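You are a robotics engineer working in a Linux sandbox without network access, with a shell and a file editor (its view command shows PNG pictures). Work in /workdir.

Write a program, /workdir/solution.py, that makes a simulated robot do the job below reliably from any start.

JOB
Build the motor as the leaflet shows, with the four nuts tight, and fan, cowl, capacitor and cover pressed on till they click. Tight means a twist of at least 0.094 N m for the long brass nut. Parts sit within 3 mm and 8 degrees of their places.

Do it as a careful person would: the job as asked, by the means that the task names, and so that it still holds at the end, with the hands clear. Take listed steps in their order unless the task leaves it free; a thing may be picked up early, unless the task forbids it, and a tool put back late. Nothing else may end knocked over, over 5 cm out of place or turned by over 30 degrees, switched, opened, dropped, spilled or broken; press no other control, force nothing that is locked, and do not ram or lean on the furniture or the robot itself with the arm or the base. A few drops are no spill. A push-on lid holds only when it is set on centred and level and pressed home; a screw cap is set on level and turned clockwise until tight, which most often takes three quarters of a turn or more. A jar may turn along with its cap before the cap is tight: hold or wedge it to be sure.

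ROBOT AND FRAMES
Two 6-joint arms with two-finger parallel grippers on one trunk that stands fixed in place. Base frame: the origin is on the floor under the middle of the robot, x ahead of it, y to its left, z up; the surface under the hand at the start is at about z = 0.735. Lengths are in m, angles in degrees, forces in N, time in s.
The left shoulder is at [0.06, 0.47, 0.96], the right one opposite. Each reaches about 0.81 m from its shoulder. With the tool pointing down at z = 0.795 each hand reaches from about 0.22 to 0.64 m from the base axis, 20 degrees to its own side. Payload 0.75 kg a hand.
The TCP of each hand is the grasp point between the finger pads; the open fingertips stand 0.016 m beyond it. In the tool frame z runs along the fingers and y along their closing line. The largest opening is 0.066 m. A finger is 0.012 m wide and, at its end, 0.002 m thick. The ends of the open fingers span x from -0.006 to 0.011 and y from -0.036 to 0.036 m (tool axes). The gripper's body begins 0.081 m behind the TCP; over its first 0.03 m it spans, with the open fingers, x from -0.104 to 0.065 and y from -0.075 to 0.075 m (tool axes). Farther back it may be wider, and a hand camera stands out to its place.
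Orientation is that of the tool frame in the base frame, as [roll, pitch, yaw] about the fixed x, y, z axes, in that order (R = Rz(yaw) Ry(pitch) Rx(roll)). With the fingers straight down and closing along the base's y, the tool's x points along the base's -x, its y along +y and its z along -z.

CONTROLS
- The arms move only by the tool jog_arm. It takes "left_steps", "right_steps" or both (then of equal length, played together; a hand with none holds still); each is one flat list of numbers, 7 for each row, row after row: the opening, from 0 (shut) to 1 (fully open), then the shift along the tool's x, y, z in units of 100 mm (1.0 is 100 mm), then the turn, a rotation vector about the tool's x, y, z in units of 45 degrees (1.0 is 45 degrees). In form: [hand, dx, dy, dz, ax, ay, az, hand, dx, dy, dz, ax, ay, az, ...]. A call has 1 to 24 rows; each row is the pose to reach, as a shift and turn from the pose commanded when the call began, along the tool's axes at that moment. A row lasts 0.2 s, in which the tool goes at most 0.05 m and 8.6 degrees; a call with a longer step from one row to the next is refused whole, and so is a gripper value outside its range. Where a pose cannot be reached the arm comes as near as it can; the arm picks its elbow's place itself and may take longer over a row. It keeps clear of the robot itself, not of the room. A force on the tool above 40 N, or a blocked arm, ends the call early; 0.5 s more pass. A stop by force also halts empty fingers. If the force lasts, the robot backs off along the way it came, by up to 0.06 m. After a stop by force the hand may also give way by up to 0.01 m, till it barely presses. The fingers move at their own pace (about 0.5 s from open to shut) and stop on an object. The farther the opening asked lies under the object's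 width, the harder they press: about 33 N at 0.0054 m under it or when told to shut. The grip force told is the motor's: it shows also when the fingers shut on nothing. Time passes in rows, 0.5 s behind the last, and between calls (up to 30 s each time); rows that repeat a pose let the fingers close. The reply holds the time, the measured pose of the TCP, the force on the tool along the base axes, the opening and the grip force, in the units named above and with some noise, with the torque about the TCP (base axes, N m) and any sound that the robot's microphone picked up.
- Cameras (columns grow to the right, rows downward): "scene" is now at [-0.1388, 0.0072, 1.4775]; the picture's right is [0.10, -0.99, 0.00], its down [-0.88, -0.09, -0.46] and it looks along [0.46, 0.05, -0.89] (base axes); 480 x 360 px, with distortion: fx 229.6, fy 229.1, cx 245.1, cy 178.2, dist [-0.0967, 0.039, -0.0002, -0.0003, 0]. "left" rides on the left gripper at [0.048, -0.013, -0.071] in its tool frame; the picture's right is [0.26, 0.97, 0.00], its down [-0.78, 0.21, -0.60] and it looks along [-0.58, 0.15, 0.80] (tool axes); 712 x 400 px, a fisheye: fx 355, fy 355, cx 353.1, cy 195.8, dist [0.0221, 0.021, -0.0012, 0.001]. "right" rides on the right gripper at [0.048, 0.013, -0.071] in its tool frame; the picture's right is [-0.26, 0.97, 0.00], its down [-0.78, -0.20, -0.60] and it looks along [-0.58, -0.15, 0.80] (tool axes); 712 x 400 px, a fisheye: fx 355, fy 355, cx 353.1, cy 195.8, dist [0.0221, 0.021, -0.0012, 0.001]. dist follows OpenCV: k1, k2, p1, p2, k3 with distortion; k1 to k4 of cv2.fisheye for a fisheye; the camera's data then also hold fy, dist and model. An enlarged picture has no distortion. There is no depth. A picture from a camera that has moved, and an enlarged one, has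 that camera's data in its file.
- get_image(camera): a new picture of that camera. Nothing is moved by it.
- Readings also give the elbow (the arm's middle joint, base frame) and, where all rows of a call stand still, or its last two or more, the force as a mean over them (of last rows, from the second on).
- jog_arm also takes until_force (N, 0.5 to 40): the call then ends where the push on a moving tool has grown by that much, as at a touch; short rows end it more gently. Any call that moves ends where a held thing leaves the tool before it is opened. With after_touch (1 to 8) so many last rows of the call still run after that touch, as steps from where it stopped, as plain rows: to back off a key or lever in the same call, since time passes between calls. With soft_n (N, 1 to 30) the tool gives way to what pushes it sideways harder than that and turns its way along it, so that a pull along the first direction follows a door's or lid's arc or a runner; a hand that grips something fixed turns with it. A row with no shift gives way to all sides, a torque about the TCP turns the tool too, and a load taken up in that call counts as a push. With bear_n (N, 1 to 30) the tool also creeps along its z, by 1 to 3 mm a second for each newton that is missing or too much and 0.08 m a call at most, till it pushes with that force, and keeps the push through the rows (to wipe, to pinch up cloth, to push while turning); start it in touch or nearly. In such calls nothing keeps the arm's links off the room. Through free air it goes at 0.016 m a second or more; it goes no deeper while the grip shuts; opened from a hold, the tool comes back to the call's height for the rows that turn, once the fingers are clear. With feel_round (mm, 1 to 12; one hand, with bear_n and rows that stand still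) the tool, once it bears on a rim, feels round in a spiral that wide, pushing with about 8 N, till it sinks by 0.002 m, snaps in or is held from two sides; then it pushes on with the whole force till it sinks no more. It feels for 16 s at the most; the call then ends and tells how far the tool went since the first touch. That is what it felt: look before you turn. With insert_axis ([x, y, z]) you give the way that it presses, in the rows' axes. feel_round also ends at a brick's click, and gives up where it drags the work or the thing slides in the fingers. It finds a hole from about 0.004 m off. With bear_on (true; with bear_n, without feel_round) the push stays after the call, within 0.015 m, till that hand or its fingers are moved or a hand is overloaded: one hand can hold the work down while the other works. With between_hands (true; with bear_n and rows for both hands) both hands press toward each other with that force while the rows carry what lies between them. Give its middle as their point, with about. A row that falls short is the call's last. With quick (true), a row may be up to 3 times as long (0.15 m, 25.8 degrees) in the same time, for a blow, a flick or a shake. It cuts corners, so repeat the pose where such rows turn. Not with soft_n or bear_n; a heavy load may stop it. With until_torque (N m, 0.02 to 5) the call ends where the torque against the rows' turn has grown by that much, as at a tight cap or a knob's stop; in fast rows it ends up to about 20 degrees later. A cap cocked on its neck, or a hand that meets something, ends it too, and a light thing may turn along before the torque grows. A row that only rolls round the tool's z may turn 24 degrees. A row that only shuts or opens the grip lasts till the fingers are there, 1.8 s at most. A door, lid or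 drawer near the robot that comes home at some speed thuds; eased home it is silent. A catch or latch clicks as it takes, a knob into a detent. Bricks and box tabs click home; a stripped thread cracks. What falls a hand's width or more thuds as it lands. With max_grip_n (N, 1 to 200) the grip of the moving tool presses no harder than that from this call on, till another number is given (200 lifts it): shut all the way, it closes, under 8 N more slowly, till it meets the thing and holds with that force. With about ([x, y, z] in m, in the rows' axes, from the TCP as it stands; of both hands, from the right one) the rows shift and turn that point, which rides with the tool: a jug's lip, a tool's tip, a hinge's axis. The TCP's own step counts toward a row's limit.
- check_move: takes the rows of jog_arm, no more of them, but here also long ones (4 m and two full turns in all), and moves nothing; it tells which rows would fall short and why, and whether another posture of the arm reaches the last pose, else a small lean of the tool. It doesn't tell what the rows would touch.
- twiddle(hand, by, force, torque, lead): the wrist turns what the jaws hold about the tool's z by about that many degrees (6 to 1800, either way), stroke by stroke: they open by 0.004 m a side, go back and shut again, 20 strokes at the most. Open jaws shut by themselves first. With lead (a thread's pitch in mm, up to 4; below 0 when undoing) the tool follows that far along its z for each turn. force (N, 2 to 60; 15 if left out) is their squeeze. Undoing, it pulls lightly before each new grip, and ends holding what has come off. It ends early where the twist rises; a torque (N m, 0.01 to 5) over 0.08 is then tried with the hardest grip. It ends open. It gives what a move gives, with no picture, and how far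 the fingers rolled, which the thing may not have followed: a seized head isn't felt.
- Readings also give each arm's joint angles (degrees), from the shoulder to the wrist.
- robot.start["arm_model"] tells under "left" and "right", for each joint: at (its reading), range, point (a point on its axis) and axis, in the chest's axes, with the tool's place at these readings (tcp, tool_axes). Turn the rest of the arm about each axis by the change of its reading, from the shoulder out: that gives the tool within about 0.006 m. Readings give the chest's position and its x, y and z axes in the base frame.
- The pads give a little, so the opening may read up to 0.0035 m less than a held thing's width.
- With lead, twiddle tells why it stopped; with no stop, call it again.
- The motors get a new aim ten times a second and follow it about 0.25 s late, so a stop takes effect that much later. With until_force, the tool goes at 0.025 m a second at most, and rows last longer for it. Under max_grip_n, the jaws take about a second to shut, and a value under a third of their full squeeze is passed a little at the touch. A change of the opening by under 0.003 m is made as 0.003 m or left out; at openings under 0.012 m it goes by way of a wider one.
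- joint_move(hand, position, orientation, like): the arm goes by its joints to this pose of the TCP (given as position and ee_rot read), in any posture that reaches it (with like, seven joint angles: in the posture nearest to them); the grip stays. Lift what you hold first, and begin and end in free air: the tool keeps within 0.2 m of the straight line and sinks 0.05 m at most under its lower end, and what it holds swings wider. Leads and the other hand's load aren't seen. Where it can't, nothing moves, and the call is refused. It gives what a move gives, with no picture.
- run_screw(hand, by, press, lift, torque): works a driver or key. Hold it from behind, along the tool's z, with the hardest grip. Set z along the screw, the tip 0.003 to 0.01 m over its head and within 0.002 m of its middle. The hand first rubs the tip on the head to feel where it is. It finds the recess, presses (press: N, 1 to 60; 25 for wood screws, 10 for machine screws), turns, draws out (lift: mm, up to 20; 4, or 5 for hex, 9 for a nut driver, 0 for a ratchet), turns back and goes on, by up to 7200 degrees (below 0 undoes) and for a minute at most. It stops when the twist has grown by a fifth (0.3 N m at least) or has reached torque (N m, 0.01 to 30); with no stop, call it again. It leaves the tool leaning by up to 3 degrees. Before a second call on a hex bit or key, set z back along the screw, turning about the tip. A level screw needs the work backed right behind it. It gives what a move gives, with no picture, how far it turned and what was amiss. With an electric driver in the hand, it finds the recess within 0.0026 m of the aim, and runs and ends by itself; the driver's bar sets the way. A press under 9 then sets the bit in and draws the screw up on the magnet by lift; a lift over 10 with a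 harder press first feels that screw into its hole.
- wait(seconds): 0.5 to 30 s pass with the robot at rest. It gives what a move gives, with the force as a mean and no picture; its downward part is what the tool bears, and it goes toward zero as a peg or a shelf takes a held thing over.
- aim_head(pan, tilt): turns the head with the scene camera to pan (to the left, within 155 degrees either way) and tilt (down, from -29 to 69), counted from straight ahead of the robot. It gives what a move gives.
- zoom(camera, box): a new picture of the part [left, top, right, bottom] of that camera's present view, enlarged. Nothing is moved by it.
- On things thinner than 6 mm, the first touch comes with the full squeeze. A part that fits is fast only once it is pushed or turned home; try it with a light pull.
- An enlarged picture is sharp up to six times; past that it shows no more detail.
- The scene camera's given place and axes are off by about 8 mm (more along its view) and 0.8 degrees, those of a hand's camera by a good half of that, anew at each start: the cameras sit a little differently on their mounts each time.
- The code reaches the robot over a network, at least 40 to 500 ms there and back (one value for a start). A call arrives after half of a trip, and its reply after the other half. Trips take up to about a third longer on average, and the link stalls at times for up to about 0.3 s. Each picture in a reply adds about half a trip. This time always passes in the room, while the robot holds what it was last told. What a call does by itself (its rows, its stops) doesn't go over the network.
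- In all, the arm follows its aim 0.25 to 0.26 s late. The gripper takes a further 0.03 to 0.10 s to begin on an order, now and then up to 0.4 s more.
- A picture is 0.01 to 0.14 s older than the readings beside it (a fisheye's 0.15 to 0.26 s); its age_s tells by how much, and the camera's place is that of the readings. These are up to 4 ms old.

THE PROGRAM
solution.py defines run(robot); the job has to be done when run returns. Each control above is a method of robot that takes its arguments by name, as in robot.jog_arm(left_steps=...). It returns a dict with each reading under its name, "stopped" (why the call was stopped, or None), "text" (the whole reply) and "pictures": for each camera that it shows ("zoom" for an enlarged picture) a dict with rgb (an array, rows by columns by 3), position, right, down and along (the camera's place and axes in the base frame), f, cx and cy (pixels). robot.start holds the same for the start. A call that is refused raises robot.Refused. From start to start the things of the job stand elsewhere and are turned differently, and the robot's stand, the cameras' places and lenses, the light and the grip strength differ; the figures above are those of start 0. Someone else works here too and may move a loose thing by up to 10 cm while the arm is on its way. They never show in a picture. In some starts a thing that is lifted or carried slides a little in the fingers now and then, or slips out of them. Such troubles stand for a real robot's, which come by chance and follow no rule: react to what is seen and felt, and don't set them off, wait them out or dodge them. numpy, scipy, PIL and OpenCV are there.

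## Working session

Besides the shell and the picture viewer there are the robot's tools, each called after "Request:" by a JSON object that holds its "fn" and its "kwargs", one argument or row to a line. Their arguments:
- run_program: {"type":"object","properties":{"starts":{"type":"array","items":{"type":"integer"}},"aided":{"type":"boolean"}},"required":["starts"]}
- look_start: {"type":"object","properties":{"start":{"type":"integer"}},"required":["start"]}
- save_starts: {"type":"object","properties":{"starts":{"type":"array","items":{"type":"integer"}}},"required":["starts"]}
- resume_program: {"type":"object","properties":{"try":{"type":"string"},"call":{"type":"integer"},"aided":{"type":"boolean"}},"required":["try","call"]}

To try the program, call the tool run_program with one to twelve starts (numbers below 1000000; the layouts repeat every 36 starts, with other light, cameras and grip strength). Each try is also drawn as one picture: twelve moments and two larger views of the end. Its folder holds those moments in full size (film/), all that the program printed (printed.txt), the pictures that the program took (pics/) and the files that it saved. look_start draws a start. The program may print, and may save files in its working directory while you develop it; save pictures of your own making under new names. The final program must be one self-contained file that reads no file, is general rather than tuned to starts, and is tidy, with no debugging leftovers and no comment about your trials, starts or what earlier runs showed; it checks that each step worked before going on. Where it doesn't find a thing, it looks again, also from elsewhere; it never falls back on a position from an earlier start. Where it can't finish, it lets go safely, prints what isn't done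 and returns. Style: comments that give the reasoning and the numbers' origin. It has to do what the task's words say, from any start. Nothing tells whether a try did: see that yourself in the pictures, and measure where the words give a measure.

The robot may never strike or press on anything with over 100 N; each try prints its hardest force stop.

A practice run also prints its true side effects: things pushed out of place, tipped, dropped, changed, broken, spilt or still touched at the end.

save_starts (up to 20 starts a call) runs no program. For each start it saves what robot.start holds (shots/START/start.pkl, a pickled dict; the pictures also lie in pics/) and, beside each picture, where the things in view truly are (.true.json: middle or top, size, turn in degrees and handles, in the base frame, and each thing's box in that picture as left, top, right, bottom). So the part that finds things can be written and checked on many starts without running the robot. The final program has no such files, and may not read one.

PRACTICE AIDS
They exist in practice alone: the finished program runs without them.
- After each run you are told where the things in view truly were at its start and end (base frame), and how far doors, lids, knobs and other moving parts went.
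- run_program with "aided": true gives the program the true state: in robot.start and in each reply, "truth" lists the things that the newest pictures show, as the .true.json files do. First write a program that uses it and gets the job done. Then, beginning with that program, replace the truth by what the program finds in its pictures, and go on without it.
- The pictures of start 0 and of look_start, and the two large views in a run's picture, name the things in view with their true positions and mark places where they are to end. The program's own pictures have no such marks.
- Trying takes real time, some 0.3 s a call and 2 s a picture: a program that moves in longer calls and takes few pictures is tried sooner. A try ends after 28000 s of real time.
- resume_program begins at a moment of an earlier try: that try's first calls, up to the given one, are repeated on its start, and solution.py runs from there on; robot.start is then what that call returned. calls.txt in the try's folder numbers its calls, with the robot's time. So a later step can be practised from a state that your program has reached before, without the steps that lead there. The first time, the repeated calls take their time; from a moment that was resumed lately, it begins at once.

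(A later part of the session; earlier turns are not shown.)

```bash
cd /workdir && cat src/m3_shapes.py src/m4_arm.py
```

```text
def fingers(width):
    """Both fingers in the tool frame, `width` (m) apart. Only the three sharp outlines of each are edges."""
    shape, h = Shape(), width / MM / 2
    for s in (1, -1):
        shape.line((8.5, s * h, 16), (-1.25, s * h, 16), 10)
        shape.line((-1.25, s * h, 16), (-15.7, s * (h + 3.95), -24), 20)
        shape.line((8.5, s * (h + 2.1), 16), (14.5, s * (h + 15.2), -14), 20)
    return shape


def finger_solids(width):
    shape, h = Shape(), width / 2
    for s in (1, -1):
        # Each face as a normal and a point on it: inner, outer, the two flanks, tip, root.
        faces = [((0, -s, -0.099), (0, s * h, 16 * MM)), ((0, s, 0.437), (0, s * (h + 2.1 * MM), 16 * MM)),
                 ((1, 0, 0.2), (8.5 * MM, 0, 16 * MM)), ((-1, 0, 0.361), (-1.25 * MM, 0, 16 * MM)),
                 ((0, 0, 1), (0, 0, 16 * MM)), ((0, 0, -1), (0, 0, -60 * MM))]
        shape.hulls.append(np.array([[*unit(n), unit(n) @ p] for n, p in faces]))
    return shape


ROD, ROD_TOP, FLANGE_TOP, SEAT_TOP = 28.0, 131.9, 41.65, 51.2
CUP, CUP_TOP, BOX, BOX_TOP = (0, 72.0), 27.85, (0, -69.85), 34.0


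def motor_base():
    shape = Shape().rounded_block(50, 95, 0, 8.1, 2.25, count=20).tube(0, 28, 0, 34)
    shape.loop(rectangle(36.85, 36.85, FLANGE_TOP), 14).loop(rectangle(36.85, 36.85, 34), 10)
    shape.prism(rectangle(36.85, 36.85, 0), 34, FLANGE_TOP)
    for x, y, _ in rectangle(ROD, ROD, 0):
        shape.wall(2.9, FLANGE_TOP + 2, ROD_TOP - 2, (x, y), 14).ring(2, ROD_TOP, (x, y), 10)
        shape.tube(0, 2.9, FLANGE_TOP, ROD_TOP - 1, (x, y))
    for x, y, _ in rectangle(40.05, 84.6, 0):  # bolt heads
        shape.ring(3.75, 11.05, (x, y), 10)
    shape.ring(25.4, 46.75).ring(23.6, 46.75).tube(23.6, 25.4, FLANGE_TOP, 46.75)  # spigot
    shape.ring(16.3, SEAT_TOP).ring(13.1, SEAT_TOP).tube(13.1, 16.3, FLANGE_TOP, SEAT_TOP).ring(6.5, 41.75, count=20)
    shape.ring(15.85, CUP_TOP, CUP, 24).ring(13.8, CUP_TOP, CUP, 24).wall(15.85, 8.1, CUP_TOP, CUP, 5)
    shape.tube(13.8, 15.85, 8.1, CUP_TOP, CUP)
    shape.loop(rectangle(23.6, 17.55, BOX_TOP - 1.4, BOX), 10, 1.4)
    return shape.prism(rectangle(25, 18.95, 0, BOX), 8.1, BOX_TOP - 1.4)


BASE = motor_base()


def hexagon(z):
    return [(7.45 * np.cos(a), 7.45 * np.sin(a), z) for a in np.radians(np.arange(0, 360, 60))]


def nut_shape():
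    shape = Shape().prism(hexagon(0), 0, 18)
    for z in (0, 18):
        shape.loop(hexagon(z), 5).ring(3.35, z, count=18)
    for a, b in zip(hexagon(0), hexagon(18)):
        shape.line(a, b, 7)
    return shape


def rotor_shape():
    shape = Shape().ring(3.75, 127, count=20).ring(5, 125.8, count=20).wall(5, 88, 125, count=20).wall(5, 2, 32, count=12)
    shape.ring(6.9, 85.6, count=20).ring(8.4, 82, count=20).ring(14.25, 81.8).ring(14.4, 38.7).wall(15.4, 44, 77, count=16)
    return shape.tube(0, 5, 1, 125.8).tube(0, 14.25, 38.7, 81.8).tube(0, 15.4, 43.3, 77.3)


def shield_shape():
    shape = Shape().ring(5.9, 24, count=24).ring(25.6, 24).ring(26.6, 23.1).ring(29.9, 16).ring(29.9, 10.3)
    shape.wall(26.6, 16, 23, count=3).tube(5.9, 26.6, 5, 23.1).tube(5.9, 29.9, 10.3, 16).tube(5.9, 16.3, 0, 24)
    for x, y, _ in rectangle(ROD, ROD, 0):
        shape.ring(8, 16, (x, y), 20).ring(3.55, 16, (x, y), 14).ring(8, 10.3, (x, y), 20).tube(3.55, 8, 10.3, 16, (x, y))
    return shape


def fan_shape():
    shape = Shape().ring(25, 1.5, count=60).ring(9, 13.1, count=30).ring(8.05, 14.1, count=30).tube(0, 25, 0, 1.5).tube(0, 9, 0, 13.1)
    for R in (rot_z(blade * 40 * DEG) for blade in range(9)):
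        for side in (0.9, -0.9):
            shape.line(R @ [10, side, 12.4], R @ [24.8, side, 12.4], 5)
        shape.line(R @ [24.8, 0, 2], R @ [24.8, 0, 12.4], 3).prism(np.array(rectangle(7.9, 0.9, 0, (16.9, 0))) @ R.T, 0, 12.4)
    return shape


def cowl_shape():
    shape = Shape().ring(30, 0, count=60).wall(30, 0, 33, count=14).tube(27, 30, 0, 33).tube(0, 30, 31, 33)
    for r in (30, 27, 23.3, 21, 17.8, 15.5, 12.3, 10.1, 6.9):  # the grille
        shape.ring(r, 32.95, count=int(1.5 * r))
    return shape


def spring_shape():
    """A thin ring with three waves."""
    shape, a = Shape().tube(8.6, 12.7, 0.5, 1.5), np.arange(60) * 6 * DEG
    for r, wave in ((12.68, 0.47), (8.58, 0.40)):
        shape.edge(np.c_[r * np.cos(a), r * np.sin(a), 1 + wave * np.cos(3 * a)],
                    np.c_[-r * np.sin(a), r * np.cos(a), -3 * wave * np.sin(3 * a)], 0)
    return shape


class Kind:
    """A kind of part, its frame at the middle of its foot.

    `fold`: its symmetry about z (0 if round). `grip`: the height of the fingertips when they hold it; if it is
    `flat`, that of their lower corners. `holds`: the ways to take it, each as the hand's heading (degrees, None
    for any), the width between the pads and how far ahead of the axis they touch. `squeeze`: the grip force.
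    `weight`: in N, where it matters.
    """

    def __init__(self, name, shape, radius, height, grip, holds, fold=0, flat=False, squeeze=200, weight=0.0):
        self.name, self.shape, self.fold, self.flat, self.squeeze, self.weight = name, shape, fold, flat, squeeze, weight
        self.radius, self.height, self.grip, self.holds = radius * MM, height * MM, grip * MM, holds
        self.middle = np.array([0, 0, self.height / 2])
        self.hull = np.vstack([shape.outline(eye)[0] for eye in ((1, 0, 0), (0, 1, 0))])


SPRING = Kind("wave spring", spring_shape(), 13, 2, -1.5, [(None, 25.4, 0)], fold=3, flat=True, squeeze=12)
BEARING = Kind("bearing", Shape().ring(12.75, 8, count=50).ring(11.05, 8, count=50).ring(7.07, 8).ring(5.85, 8, count=30)
               .ring(5.15, 7.25, count=30).ring(12.9, 0.6, count=50).wall(12.9, 1, 7.5, count=5).tube(5.15, 12.9, 0.6, 7.9),
               13, 8, 4.8, [(None, 25.8, 0)], flat=True, squeeze=20)
STATOR = Kind("stator", Shape().ring(30, 72, count=70).ring(28, 72).ring(27, 71, count=60).ring(30, 0, count=70).ring(17.2, 56)
              .wall(30, 0, 72, count=24).tube(27, 30, 0, 71).tube(17.2, 27, 14, 56), 30, 72, 62, [(None, 60, 0)], weight=4.3)
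ROTOR = Kind("rotor", rotor_shape(), 15.5, 127, 112, [(None, 10, 0)], weight=2.2)
SHIELD = Kind("top end shield", shield_shape(), 47.6, 24, 18.5, [(None, 53.2, 0)], fold=4, flat=True)
WASHER = Kind("washer", Shape().ring(7.35, 2).ring(3.55, 2, count=30).ring(7.5, 0.2).tube(3.55, 7.4, 0.2, 2),
              7.5, 2, -1.5, [(None, 15, 0)], flat=True, squeeze=12)
NUT = Kind("nut", nut_shape(), 7.5, 18, 11.5, [(0, 12.9, 0)], fold=6)
SLINGER = Kind("slinger ring", Shape().ring(10, 5, count=50).ring(5.9, 5, count=30).ring(5.05, 4.3, count=30).ring(10, 0.1, count=50)
               .wall(10, 0, 5, count=3).tube(5.05, 10, 0.1, 5), 10, 5, 1.5, [(None, 20, 0)], flat=True, squeeze=12)
# Of nine blades none are opposite; two that are 160 degrees apart face each other along a chord.
FAN = Kind("fan", fan_shape(), 25, 14, 6.5, [(10, 49.2, 4.3), (-170, 49.2, -4.3)], fold=9, squeeze=20)
COWL = Kind("cowl", cowl_shape(), 30, 33, 24, [(None, 60, 0)], squeeze=20)
CAPACITOR = Kind("capacitor", Shape().ring(10.95, 52.3).ring(12.5, 50.9).ring(12.5, 40).ring(12.5, 30.1).ring(12.5, 1.5)
                 .wall(12.5, 2, 50, count=20).tube(0, 12.5, 1.5, 50.9), 12.5, 52.3, 40, [(None, 25, 0)], squeeze=20)
COVER = Kind("cover", Shape().rounded_block(24.9, 18.9, 6.4, 16.4, 1.2, count=14).loop(rectangle(21.3, 15.3, 0.3), 8)
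             .prism(rectangle(21.3, 15.3, 0), 0.3, 6.4), 31, 16.4, 9.5, [(0, 37.8, 0), (90, 49.8, 0)], fold=2, flat=True, squeeze=20)


class Part:
    def __init__(self, kind, T):
        self.kind, self.pose, self.fitted = kind, T, False

    @property
    def middle(self):
        return apply(self.pose, self.kind.middle)


# The kit's tray, 12 mm thick, with its holders at fixed places about the motor (mm).
TRAY, TABLE = ((-175, -440), (155, 440)), -12 * MM
NESTS = [(SPRING, (-125, 160, 8)), (BEARING, (-125, 220, 6)), (BEARING, (-125, 280, 6)), (SLINGER, (85, 280, 6))]
NESTS += [(WASHER, (-130, -150 - 48 * k, 8)) for k in range(4)]
ROTOR_STAND = (-26, 277)


def fixtures():
    shape = Shape().tube(5.4, 19, 0, 34.6, ROTOR_STAND)
    for kind, (x, y, z) in NESTS:
        if kind in (SPRING, WASHER):
            shape.prism(rectangle(kind.radius / MM + 6, 0.42 * kind.radius / MM, 0, (x, y)), 0, z)
        else:
            shape.tube(0, 6, 0, z, (x, y))
    for y in (435, -435):  # handles
        shape.prism(rectangle(72, 10, 0, (-10, y)), 0, 40)
    return shape


FIXTURES = fixtures()
# ---------------------------------------------------------------- the arms
# All poses from here on are in the bench frame: origin on the motor's axis at the tray's top, axes
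# along the motor base's edges.

class Trouble(Exception):
    """A step did not go as planned."""


class Link:
    """The robot, with its latest readings."""

    def __init__(self, robot):
        self.robot, self.readings = robot, robot.start

    def call(self, control, **arguments):
        try:
            reply = getattr(self.robot, control)(**arguments)
        except self.robot.Refused as refusal:
            raise Trouble(f"{control} was refused: {refusal}") from refusal
        if "left_position" in reply:
            self.readings = reply
        odd = {k: v for k, v in reply.items() if k not in self.robot.start and k != "truth" and not any(w in k for w in ("allow a turn", "it has an f", "mean force"))}  # DEV
        if odd: print("   !", control, odd)  # DEV
        return reply

    def picture(self, camera, box=None):
        if box is None:
            return self.call("get_image", camera=camera)["pictures"][camera]
        return self.call("zoom", camera=camera, box=[int(round(x)) for x in box])["pictures"]["zoom"]


class Geometry:
    """Where a hand truly is for given joint readings.

    The readings are off by a constant for each joint; besides, the arm's foot and the fingers sit a
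    little beside their nominal places. These 18 numbers are fitted to views of the motor base.
    """

    SPREAD = np.r_[[3 * DEG] * 6, [15 * MM] * 3, 0.6 * DEG, 0.6 * DEG, 2 * DEG, [1 * MM] * 3, [0.4 * DEG] * 3]

    def __init__(self, side, stand):
        self.side, self.stand, self.fixes = side, stand, []
        self._set(np.zeros(18))

    def _set(self, numbers):
        self.numbers, shoulder = numbers, pose(SHOULDER[self.side])
        self.foot = self.stand @ nudged(shoulder, numbers[6:12]) @ inverse(shoulder)
        self.tip = nudged(np.eye(4), numbers[12:])

    def tool(self, q):
        return self.foot @ forward(self.side, q + self.numbers[:6]) @ self.tip

    def joints(self, T):
        q = joints_for(self.side, inverse(self.foot) @ T @ inverse(self.tip))
        return None if q is None else q - self.numbers[:6]

    def add_fix(self, q, T):
        """Refit with one more observation: the tool was at T when the joints read q."""
        self.fixes.append((q, T))
        weight = np.ones(len(self.fixes))

        def misses(numbers):
            self._set(numbers)
            # A fix is good to about 0.2 mm and 0.06 degrees.
            return np.array([difference(self.tool(a), b) for a, b in self.fixes]) / np.repeat([0.2 * MM, 0.06 * DEG], 3)

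        numbers = self.numbers
        for round_ in range(4):
            now = misses(numbers)
            if round_ > 1 and len(self.fixes) > 3:
                weight = 1 / (1 + (now ** 2).mean(1) / 4)
            J = np.stack([(misses(numbers + d) - now) / 1e-6 for d in 1e-6 * np.eye(18)], -1) * weight[:, None, None]
            J, now = J.reshape(-1, 18), (now * weight[:, None]).ravel()
            numbers = numbers - np.linalg.solve(J.T @ J + np.diag(self.SPREAD ** -2), J.T @ now + numbers / self.SPREAD ** 2)
        self._set(numbers)


class Arm:
    """One arm, moved in terms of its joints, because that is where its friction acts."""

    # A joint stays put until its command is this far ahead (half the dead band, measured by reversing it).
    PLAY = np.array([0.30, 0.72, 0.42, 0.08, 0.09, 0.22]) * DEG
    STIFFNESS = np.array([43, 140, 170, 60, 70, 10])  # N m per radian
    FIRMNESS = np.array([43, 270, 230, 90, 100, 13])
    JAWS = 0.066

    def __init__(self, link, side, stand):
        self.link, self.side, self.geometry = link, side, Geometry(side, stand)
        self.aim, self.way, self.opening = self.q, np.zeros(6), 1.0
        self.offset = np.zeros(3)  # what the last fine approach had to add to its command
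        self.lens = View(link.robot.start["pictures"][side])
        self.given_eye = inverse(self.read) @ self.lens.given
        self.eye = self.given_eye  # the camera's true pose in the tool frame
        self.load, self.held = None, None  # the part in the fingers, and its pose in the tool frame

    def reading(self, name):
        return self.link.readings[f"{self.side}_{name}"]

    @property
    def read(self):
        return pose(self.reading("position"), Rotation.from_euler("xyz", self.reading("ee_rot"), degrees=True).as_matrix())

    @property
    def q(self):
        return joints_for(self.side, self.read)

    @property
    def tool(self):
        return self.geometry.tool(self.q)

    @property
    def width(self):
        return self.reading("gripper_width")

    @property
    def borne(self):
        """The upward force on the tool."""
        return self.reading("contact_force")[2]

    def sag(self, q, weight=None):
        """The middle of each joint's dead band: how far gravity pulls it from its command (fitted to readings)."""
        weight = (self.load.kind.weight if self.load else 0) if weight is None else weight
        upper, fore = np.sin(q[1] + CRANK), np.sin(q[1] + q[2])
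        J, R = jacobian(self.side, q), forward(self.side, q)[:3, :3]
        hand, housing = (-np.cross(J[3:].T, R[:, k])[:, 2] for k in (2, 0))
        own = (np.array([0, 0.97 * upper + 0.52 * fore, 0.62 * fore, 0, 0, 0])
               + hand * [0, 0.07, 0.13, 0.31, 0.35, 0] + housing * [0, 0, 0, -0.12, 0, 0.53])
        return own * DEG - weight * J[2] / self.STIFFNESS

    def send(self, aims, openings=None, **options):
        """Command the joints through `aims`, a row or more each; returns why the move was stopped, if it was."""
        path, jaws = [self.aim], [self.opening]
        for aim, opening in zip(aims, openings or [self.opening] * len(aims)):
            step = difference(forward(self.side, aim), forward(self.side, path[-1]))
            parts = 1 + int(max(np.linalg.norm(step[:3]) / 0.046, np.linalg.norm(step[3:]) / (8.4 * DEG)))
            path += list(np.linspace(path[-1], aim, parts + 1)[1:])
            jaws += [opening] * parts
        for first in range(1, len(path), 24):
            back = inverse(forward(self.side, path[first - 1]))
            steps = [difference(back @ forward(self.side, aim), np.eye(4)) for aim in path[first:first + 24]]
            rows = [float(x) for opening, step in zip(jaws[first:], steps)
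                    for x in (opening, *step[:3] / 0.1, *step[3:] / (45 * DEG))]
            reply = self.link.call("jog_arm", **{self.side + "_steps": rows}, **options)
            self.aim, self.opening = path[first + len(steps) - 1], jaws[first + len(steps) - 1]
            if reply["stopped"]:
                self.aim, self.way = self.q, np.zeros(6)
                return reply["stopped"]
        return None

    def drive(self, aims, openings=None):
        """As send, where no stop is expected."""
        stopped = self.send(aims, openings)
        if stopped:
            raise Trouble(f"the {self.side} arm was stopped: {stopped}")

    def aims_for(self, path, before=None):
        """Commands that lead each joint by its play in the direction that it is to go."""
        aims, before = [], self.q if before is None else before
        for q in path:
            self.way = np.where(np.abs(q - before) > 0.008 * DEG, np.sign(q - before), self.way)
            aims.append(q - self.sag(q) + self.PLAY * self.way)
            before = q
        return aims

    def follow(self, path, hold=0):
        """Move along a list of joint angles."""
        aims = self.aims_for(path)
        self.drive(aims + aims[-1:] * hold)

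    def postures(self, poses):
        path = [self.geometry.joints(T) for T in poses]
        if any(q is None for q in path):
            raise Trouble(f"out of the {self.side} arm's reach")
        return path

    def swing(self, q, hold=0):
        """Go to joint angles `q`, slowly at both ends, so that the arm neither flings its load nor overshoots."""
        start = self.q
        poses = [forward(self.side, a) for a in np.linspace(start, q, 6)]
        steps = np.array([difference(a, b) for a, b in zip(poses[1:], poses)])
        rows = 2 + int(1.3 * max(np.linalg.norm(steps[:, :3], axis=1).sum() / 0.046,
                                 np.linalg.norm(steps[:, 3:], axis=1).sum() / (8.2 * DEG)))
        self.follow([start + (q - start) * share for share in eased(rows)], hold)

    def glide(self, T, step=15 * MM, hold=0):
        """Go to T along a straight line, in rows of about `step` metres."""
        start = self.tool
        way = difference(T, start)
        rows = 1 + int(max(np.linalg.norm(way[:3]) / step, np.linalg.norm(way[3:]) / (5 * DEG)))
        self.follow(self.postures([blend(start, T, share) for share in eased(rows)]), hold)

    def run_along(self, T, way, stations):
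        """Pass through T shifted by each of `stations` (mm) along `way`; the first is where the hand is meant to be now."""
        path = self.postures([shifted(T, self.offset + station * MM * way) for station in stations])
        # A joint that hardly moves gets little lead, or it would be pulled along.
        self.way = np.tanh((path[-1] - path[0]) / abs(stations[-1] - stations[0]) / (0.006 * DEG))
        self.drive([q - self.sag(q) + self.PLAY * self.way for q in path[1:]])

    def close_in(self, T, point, way=UP, within=0.6 * MM, depth_counts=0.0):
        """Bring `point` (tool frame) to where it is with the tool at T, coming from the direction `way`.

        Small corrections from rest drown in the joints' friction. So the hand comes on a slight slant that keeps
        every big joint going one way, learns its offset on the first half, and starts over if it ends too far off.
        """
        target = apply(T, point)
        aside = np.cross(UP, unit((target - apply(self.geometry.foot, SHOULDER[self.side])) * [1, 1, 0]))
        across = unit(np.cross(aside, way))
        slants = [way + 0.11 * (aside * (1 if (apply(self.tool, point) - target) @ aside > 0 else -1) + k * across) for k in (0, 1, -1)]
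        end, *starts = self.postures([T] + [shifted(T, 12 * MM * slant) for slant in slants])
        slant = slants[np.argmax([min(2 * abs(q - end)[1], abs(q - end)[2], 0.9 * DEG) for q in starts])]
        self.offset = np.zeros(3)
        for attempt in range(4):
            self.glide(shifted(T, self.offset + 26 * MM * slant), 10 * MM)
            self.run_along(T, slant, (26, 22.5, 19.5, 17, 15, 14))
            first = apply(self.tool, point) - target - 14 * MM * slant
            if attempt == 0:
                self.offset -= 0.6 * first
            self.run_along(T, slant, (14, 11, 8.5, 6, 4, 2.3, 1, 0))
            miss = apply(self.tool, point) - target
            self.link.robot.note("close_in", first=first, miss=miss, axes=np.array([aside, across, way]), slant=slant, q=self.q, side=self.side, attempt=attempt, offset=self.offset.copy())  # DEV
            if miss @ way > 7 * MM:
                self.glide(shifted(T, 26 * MM * slant), 10 * MM)
                raise Trouble(f"something is in the {self.side} hand's way")
            if np.linalg.norm(miss - (1 - depth_counts) * (miss @ way) * way) < within * (1 + attempt / 3):
                return
            self.offset -= 0.5 * miss

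    def bear(self, point, force):
        """Command the joints so far past their angles that `point` (tool frame) presses down with `force` newtons."""
        q = self.q
        J, lever = jacobian(self.side, q), forward(self.side, q)[:3, :3] @ point
        torque = -force * (J[2] + np.cross(J[3:].T, lever)[:, 2])
        self.way = np.clip(torque / self.FIRMNESS / self.PLAY, -1, 1)
        aim = q - self.sag(q, 0) + torque / self.FIRMNESS + self.PLAY * self.way
        self.drive(list(np.linspace(self.aim, aim, 4)[1:]) + [aim])
        self.link.robot.note("bear", q=q, aim=aim, point=point, force=force, side=self.side)  # DEV

    def set_jaws(self, width, **options):
        self.opening = float(np.clip(width / self.JAWS, 0, 1))
        return self.send([self.aim], **options)

    def look(self, at=None, size=0.05):
        """A picture from the hand camera: all of it, or an enlarged square of `size` metres about a point."""
        box = None
        if at is not None:
            lens, (height, width) = self.lens, self.lens.rgb.shape[:2]
            lens.camera = self.tool @ self.eye
            half = float(np.clip(size * lens.pixels_per_metre(at) / 2, width / 12, height / 2 - 1))
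            middle = np.clip(lens.project(at)[0], half, [width - half, height - half])
            box = [*(middle - half), *(middle + half)]
        view = View(self.link.picture(self.side, box))
        view.q = joints_for(self.side, view.given @ inverse(self.given_eye))
        view.tool = self.geometry.tool(view.q)
        view.camera = view.tool @ self.eye
        view.blockers = [(finger_solids(self.width), view.tool)]
        return view

    def find_fingers(self):
        """Measure how the camera sits on the hand, from the fingers' outlines at two openings."""
        self.link.call("wait", seconds=0.5)
        items = []
        for width in (self.JAWS, 0.6 * self.JAWS):
            self.set_jaws(width)
            self.link.call("wait", seconds=0.5)
            view = View(self.link.picture(self.side, [180, 40, 530, 390]))
            view.camera = self.given_eye = inverse(self.read) @ view.given
            items.append((view, fingers(self.width)))
        self.set_jaws(self.JAWS)
        for view, _ in items:
            view.camera = self.given_eye
        guesses = [pose(self.given_eye[:3, 2] * depth * MM) for depth in range(-12, 13, 2)]
        T, _ = seek(*items[0], guesses, 12 * MM, 0.5 * MM, level=False)
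        T, agree = fit(items, T, np.repeat([10 * MM, 0.4 * DEG], 3), np.array([2, 1.5, 1, 0.6, 0.4, 0.4]) * MM, np.eye(4))
        self.eye = inverse(T) @ self.given_eye
        return agree


def eased(rows):
    """Shares of a way for each of so many rows: a slow start and a slow end."""
    t = np.arange(1, rows + 1) / rows
    return t - 0.3 * np.sin(2 * np.pi * t) / (2 * np.pi) - 0.25 * np.sin(4 * np.pi * t) / (4 * np.pi)
```

```bash
cd /workdir && cat src/m5_plan.py src/m6_bench.py
```

```text
# ---------------------------------------------------------------- room for the hand

FINGERTIP = np.array([3.6, 0, 16]) * MM  # midway between the fingers' ends, in the tool frame
# Joint ranges with a margin; the elbow and the wrist's pitch are kept off their straight, singular positions.
LIMITS = np.array([[-170, -95, 24, -165, 12, -165], [170, 67, 160, 165, 112, 165]]) * DEG


def within_limits(q):
    return q is not None and bool(((q >= LIMITS[0]) & (q <= LIMITS[1])).all())


def box_points(low, high, spacing):
    axes = [np.linspace(a, b, 2 + int((b - a) / spacing)) for a, b in zip(low, high)]
    grid = np.stack(np.meshgrid(*axes, indexing="ij"), -1).reshape(-1, 3)
    return grid[((grid == low) | (grid == high)).any(1)] * MM


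def finger_points():
    """Points on the finger at +y when shut: a wedge that grows toward the hand."""
    points = []
    for back in np.r_[0:20:2.5, 20:98:4]:
        grown = min(back, 68)
        x0, x1, y0, y1 = min(-3, -1.25 - 0.39 * grown), max(10.5, 8.5 + 0.24 * grown), 0.099 * grown, 2.1 + 0.437 * grown
        xs, ys = np.linspace(x0, x1, 3 + int((x1 - x0) / 4)), np.linspace(y0, y1, 2 + int((y1 - y0) / 4))
        points += [(x, y, 16 - back) for x in xs for y in ys if x in (x0, x1) or y in (y0, y1)]
    return np.array(points) * MM


FINGER_POINTS = finger_points()
# Rail, camera and the housing opposite it, as the robot's description bounds them.
BODY_POINTS = np.vstack([box_points((-28, -75, -111), (28, 75, -81), 6), box_points((28, -23, -105), (65, 23, -68), 6),
                         box_points((-104, -24, -135), (-28, 24, -84), 10), box_points((-35, -35, -230), (35, 35, -111), 18)])


def hand_points(width):
    finger = FINGER_POINTS + [0, width / 2, 0]
    return np.vstack([finger, finger * [1, -1, 1], BODY_POINTS])


def floor_under(points):
    on_tray = ((points[..., :2] > (np.array(TRAY[0]) - 3) * MM) & (points[..., :2] < (np.array(TRAY[1]) + 3) * MM)).all(-1)
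    return np.where(on_tray, 0, TABLE)


class Bench:
    """What stands where."""

    def __init__(self, stand):
        self.parts = []
        # The robot's own platform overhangs the near edge (the robot keeps 15 mm off it); the leaflet stands behind.
        walls = Shape().prism(rectangle(300, 900, 0, (-107, 0)), 770, 848)
        self.fixed = [(BASE, np.eye(4)), (FIXTURES, np.eye(4)), (walls, stand),
                      (Shape().prism(rectangle(50, 500, 0, (285, 0)), -20, 400), np.eye(4))]

    def solids(self, but=()):
        return [(BASE, np.eye(4))] + [(p.kind.shape, p.pose) for p in self.parts if p not in but]

    def motor(self):
        """The base with all that is fitted, as one shape."""
        shape = Shape().add(BASE, np.eye(4))
        for part in self.parts:
            if part.fitted:
                shape.add(part.kind.shape, part.pose)
        return shape

    def room(self, points, but=(), floor=True):
        """The least distance from points to anything on the bench; 30 mm stands for any more."""
        gap = min(30 * MM, (points[:, 2] - floor_under(points)).min() if floor else np.inf)
        low = points[points[:, 2] < 0.2]
        for shape, T in self.fixed:
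            gap = min(gap, shape.distance(apply(inverse(T), low), gap).min(initial=gap))
        for part in self.parts:
            if part not in but:
                near = low[np.linalg.norm(low - part.middle, axis=1) < np.hypot(part.kind.radius, part.kind.height / 2) + gap]
                if len(near):
                    gap = min(gap, part.kind.shape.distance(apply(inverse(part.pose), near), gap).min())
        return gap


# ---------------------------------------------------------------- choosing grasps

def azimuth(arm, point):
    way = point - apply(arm.geometry.foot, SHOULDER[arm.side])
    return np.arctan2(way[1], way[0])


def rest_joints(side):
    """The hand drawn back to its own side, above everything and out of the head camera's way."""
    return joints_for(side, pose(SHOULDER[side] + [0.28, 0, 0.10], tool_axes(0, 0)))


class Grasp:
    """The tool's pose in a part's frame, with the pads' distance when shut on it and when open."""

    def __init__(self, kind, heading, lean, width, ahead=0.0):
        R = tool_axes(heading, lean)
        # On a flat part a leaning finger touches with its lower corner, so that little of it reaches below the grip.
        self.pad = FINGERTIP + [4.4 * MM * min(1, lean / (25 * DEG)) * kind.flat, 0, 0]
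        self.tool = pose(rot_z(heading) @ [ahead * MM, 0, kind.grip] - R @ self.pad, R)
        self.heading, self.lean, self.width = heading, lean, width * MM
        self.wide = min(Arm.JAWS, self.width + 12 * MM)
        self.loose = min(Arm.JAWS, self.width + 5 * MM)


def grasps(kind, lean):
    for heading, width, ahead in kind.holds:
        for turn in np.arange(0, 360, 7.5 if heading is None else 360 / kind.fold):
            yield Grasp(kind, ((heading or 0) + turn) * DEG, lean, width, ahead)


def backed(T, by):
    return shifted(T, -by * T[:3, 2])


def strain(arm, poses):
    """How awkward the postures for these tool poses are; infinite if one cannot be reached."""
    worst = 0.0
    for T in poses:
        q = arm.geometry.joints(T)
        if not within_limits(q):
            return np.inf
        # A nearly straight elbow or wrist, or a much rolled forearm, makes the hand follow its command badly.
        worst = max(worst, max(0, 52 * DEG - q[2]) / (11 * DEG) + max(0, 30 * DEG - q[4]) / (12 * DEG)
                    + (q[3] / (70 * DEG)) ** 2 + (q[5] / (160 * DEG)) ** 2)
    return worst


def crowding(gap, enough=7 * MM, least=1.5 * MM):
    return np.inf if gap < least else 6 * max(0, 1 - gap / enough) ** 2


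LOOK_FROM = 45 * MM  # how far the open hand stands back from a part to look at it


def pick_crowding(bench, part, grasp):
    T, hand = part.pose @ grasp.tool, hand_points(grasp.wide)
    at_grasp = apply(T, hand)
    if (at_grasp[:, 2] - floor_under(at_grasp)).min() < 1.5 * MM:
        return np.inf
    if part.kind.shape.distance(apply(grasp.tool, hand)).min() < 1.5 * MM:
        return np.inf
    return max(crowding(bench.room(apply(X, hand), [part], floor=False), 10 * MM, 2.5 * MM)
               for X in (T, backed(T, LOOK_FROM / 2), backed(T, LOOK_FROM), shifted(T, 20 * MM * UP)))


def place_crowding(bench, part, grasp, poses, rise):
    hand = hand_points(grasp.loose)
    gap = 30 * MM
    # The fingertips may end just above what the part sits on, so the test begins a little higher.
    for T, height in itertools.product(poses, np.linspace(3.5 * MM, rise, 2 + int(rise / (20 * MM)))):
        gap = min(gap, bench.room(apply(shifted(T, height * UP), hand), [part], floor=False))
        if gap < 1 * MM:
            break
    return crowding(gap, 5 * MM, 1 * MM)


class Goal:
    """A place for a part, with the heights (mm) of its foot: clear of everything, first able to touch, where it is
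    let go, and home.

    `fold`: the symmetry of the fit, as for a Kind. `tamp`: the opening (mm) with which fingertips can press on the
    part. `clicks`: it is a push fit. `sweep`: how far the hand is to turn it in one stroke.
    """

    def __init__(self, kind, at, clear, entry, release, home, fold=0, tamp=None, clicks=False, sweep=0.0):
        self.kind, self.at, self.fold, self.tamp, self.clicks, self.sweep = kind, np.array(at) * MM, fold, tamp, clicks, sweep
        self.clear, self.entry, self.release, self.home = clear * MM, entry * MM, release * MM, home * MM

    def pose(self, z, yaw):
        return pose([*self.at, z], rot_z(yaw))

    def yaws(self, grasp):
        """The turns that are as good as each other for the part."""
        return np.arange(0, 360, 360 / self.fold) * DEG if self.fold else np.arange(0, 360, 7.5) * DEG - grasp.heading


class Plan:
    def __init__(self, cost, arm, grasp, yaw):
        self.cost, self.arm, self.grasp, self.yaw = cost, arm, grasp, yaw


def best_plan(bench, arms, part, goal, leans=np.arange(0, 61, 5) * DEG):
    """The arm, grasp and turn with which a part is best taken and brought to a goal, or None."""
    options, known = [], {}

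    def remembered(key, work):
        if key not in known:
            known[key] = work()
        return known[key]

    for arm, lean in itertools.product(arms, leans):
        for grasp in grasps(part.kind, lean):
            T = part.pose @ grasp.tool
            taking = strain(arm, (T, backed(T, LOOK_FROM), shifted(T, 20 * MM * UP))) + (lean / (30 * DEG)) ** 2
            for yaw in goal.yaws(grasp) if taking < np.inf else ():
                there = [goal.pose(goal.release, yaw - back) @ grasp.tool for back in sorted({0, goal.sweep / 2, goal.sweep})]
                key = (arm.side, *np.round(there[0][:3].ravel(), 4))
                cost = taking + 2 * remembered(key, lambda: strain(arm, there + [goal.pose(goal.clear, yaw) @ grasp.tool]))
                if cost < np.inf:
                    options.append((cost, arm, grasp, yaw, there, key))
    best = None
    for cost, arm, grasp, yaw, there, key in sorted(options, key=lambda option: option[0]):
        if best and cost >= best.cost:
            break
        cost += remembered(key[1:], lambda: place_crowding(bench, part, grasp, there, goal.clear - goal.release))
        if cost < (best.cost if best else np.inf):
            cost += remembered(grasp, lambda: pick_crowding(bench, part, grasp))
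            if cost < (best.cost if best else np.inf):
                best = Plan(cost, arm, grasp, yaw)
    return best


# ---------------------------------------------------------------- ways through the air

def drawn_in(arm, T):
    """Joint angles for T, or for the nearest pose toward the shoulder that can be reached."""
    toward = rot_z(azimuth(arm, T[:3, 3])) @ [1, 0, 0]
    for back in np.arange(0, 200, 10) * MM:
        q = arm.geometry.joints(shifted(T, -back * toward))
        if q is not None and q[2] > LIMITS[0, 2]:
            return q
    return None


def route(bench, arm, goal, points, but=()):
    """Joint angles to swing through, so that `points` (tool frame) get to `goal` well clear of everything."""
    start, tool = arm.q, arm.geometry.tool
    ends = [apply(tool(q), points) for q in (start, goal)]
    ends_room = [bench.room(P, but) for P in ends]

    def spare(a, b):
        moved = np.linalg.norm(apply(tool(a), points) - apply(tool(b), points), axis=1).max()
        least = np.inf
        for q in np.linspace(a, b, 3 + int(moved / (12 * MM)))[1:-1]:
            P = apply(tool(q), points)
            # In a fast swing the hand strays by 15 mm; near the ends it is slow, and may be as near as the ends are.
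            needed = min(15 * MM, *(room - 1 * MM + 0.15 * np.linalg.norm(P - end, axis=1).max() for room, end in zip(ends_room, ends)))
            least = min(least, bench.room(P, but) - needed)
            if least < -10 * MM:
                break
        return least

    def raised(q, lowest, height):
        return drawn_in(arm, shifted(tool(q), (height - lowest) * UP)) if height > lowest + 10 * MM else None

    lows = [P[:, 2].min() for P in ends]
    best = (-np.inf, None)
    for height in (0, 60 * MM, 110 * MM, 160 * MM, 200 * MM):
        vias = [raised(q, low, height) for q, low in zip((start, goal), lows)]
        path = [start] + [q for q in vias if q is not None] + [goal]
        room = min(spare(a, b) for a, b in zip(path, path[1:]))
        if room >= 0:
            return path[1:]
        best = max(best, (room, path[1:]), key=lambda option: option[0])
    if best[0] < -6 * MM:
        raise Trouble(f"no clear way for the {arm.side} hand")
    return best[1]


# ---------------------------------------------------------------- places to look from

def arm_points(arm, q=None):
    """A thinned-out cloud of an arm's hand and forearm."""
    q = arm.q if q is None else q
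    tool = arm.geometry.tool(q)
    wrist = apply(tool, [0, 0, -WRIST_TO_TCP])
    back = -rot_z(q[0]) @ rot_y(q[1] + q[2]) @ UP * FOREARM
    return np.vstack([apply(tool, hand_points(arm.JAWS)[::12]), wrist + np.linspace(0, 1, 12)[:, None] * back])


def apart(A, B):
    return np.sqrt(((A[:, None] - B) ** 2).sum(-1).min())


def viewpoint(bench, arm, part, blockers=(), keep_off=None, beside=None):
    """Joint angles from which the hand camera sees a part well, or None.

    `keep_off`: points to stay away from. `beside`: another eye, from whose line of sight this one is to differ.
    """
    middle, options, hand = part.middle, [], hand_points(arm.JAWS)[::2]
    toward, size = azimuth(arm, middle), np.hypot(part.kind.radius, part.kind.height / 2)
    blockers = [(shape, inverse(T)) for shape, T in [*bench.solids([part]), *blockers]]
    for turn, steep, far in itertools.product(np.arange(-75, 76, 15) * DEG, np.arange(20, 71, 10) * DEG, (0.15, 0.19, 0.24)):
        sight = rot_z(toward + turn) @ [np.sin(steep), 0, -np.cos(steep)]
        eye = middle - sight * (far + size)
        postures = []
        for off_axis in np.array([18, 30, 42]) * DEG:  # the camera sees between the fingers from 5 to 60 degrees
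            R = tool_axes(toward + turn, steep - off_axis)
            T = pose(eye - R @ arm.eye[:3, 3], R)
            postures.append((strain(arm, [T]), off_axis, T))
        cost, _, T = min(postures, key=lambda posture: posture[:2])
        if cost < np.inf:
            cost = 0.4 * cost + 8 * far + np.abs(arm.geometry.joints(T) - arm.q).max() / 4
            if beside is not None:
                cost += 4 * (sight @ unit(middle - beside)) ** 2
            options.append((cost, T, eye))
    best = (np.inf, None)
    for cost, T, eye in sorted(options, key=lambda option: option[0]):
        if cost >= best[0]:
            break
        local = apply(inverse(part.pose), eye)
        P = part.kind.shape.outline(local)[0]
        P = apply(part.pose, P[~part.kind.shape.hides(P, local, 0.1 * MM)])
        hidden = np.any([shape.hides(apply(back, P), apply(back, eye), -0.5 * MM) for shape, back in blockers], axis=0)
        cost += 6 * hidden.mean()
        if cost < best[0] and bench.room(apply(T, hand)) > 20 * MM:
            q = arm.geometry.joints(T)
            if keep_off is None or apart(arm_points(arm, q), keep_off) > 55 * MM:
                best = (cost, q)
    return best[1]
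# ---------------------------------------------------------------- setting up

def fix_on_base(arm, view, shape=BASE, doubt=0.0):
    """Improve the arm's geometry from a view of the motor base, which may lie `doubt` metres beside where it should."""
    T = np.eye(4)
    if doubt:
        sight = unit(-view.camera[:3, 3])
        guesses = [pose(sight * depth * doubt, rot(sight * roll * doubt))
                   for depth in (-0.3, 0, 0.3) for roll in np.linspace(-4, 4, 3 + 2 * int(doubt / (10 * MM)))]
        T, _ = seek(view, shape, guesses, doubt, 2 * MM, level=False)
    reaches = np.array([6, 5, 4, 3, 2, 1.5, 1, 0.7, 0.5] if doubt else [2, 1.5, 1, 0.7, 0.5]) * MM
    T, agree = fit([(view, shape)], T, np.repeat([30 * MM, 5 * DEG], 3), reaches)
    if agree > 0.68:
        arm.geometry.add_fix(view.q, inverse(T) @ view.tool)
    return T, agree


def calibrate(arm):
    """Look at the motor base from postures that differ in every joint."""
    toward = azimuth(arm, np.zeros(3))
    doubts = [35 * MM, 20 * MM, 15 * MM, 10 * MM]
    for turn, lean, sight in ((0, 15, 38), (0, 38, 52), (-45, 25, 42), (45, 25, 42), (20, 0, 45), (-20, 8, 22),
                              (30, 40, 52), (-30, 40, 52), (0, 0, 30)):
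        fixes = len(arm.geometry.fixes)
        if fixes == 6:
            return
        R = tool_axes(toward + turn * DEG, lean * DEG)
        # The fingertips stay 45 mm above the rods; the camera sees the flange at `sight` degrees from straight down.
        tip = (ROD_TOP + 45) * MM * UP
        eye = tip + R @ (arm.eye[:3, 3] - FINGERTIP)
        back = rot_z(toward + turn * DEG) @ [-(eye[2] - FLANGE_TOP * MM) * np.tan(sight * DEG), 0, 0]
        T = pose(tip - R @ FINGERTIP + back - eye * [1, 1, 0], R)
        options = [arm.geometry.joints(shifted(T, rot_z(toward) @ [-nearer * MM, 0, 0])) for nearer in range(0, 90, 10)]
        options = [q for q in options if within_limits(q)]
        if options:
            arm.swing(options[0], hold=2)
            view = arm.look(np.array([0, 0, 50 * MM]), 0.25)
            X, agree = fix_on_base(arm, view, doubt=doubts[min(fixes, 3)])
            print("cal", arm.side, turn, lean, round(agree, 2), d6(difference(X, np.eye(4))))  # DEV
    if len(arm.geometry.fixes) < 4:
        raise Trouble(f"the {arm.side} hand's camera does not make out the motor base")
```

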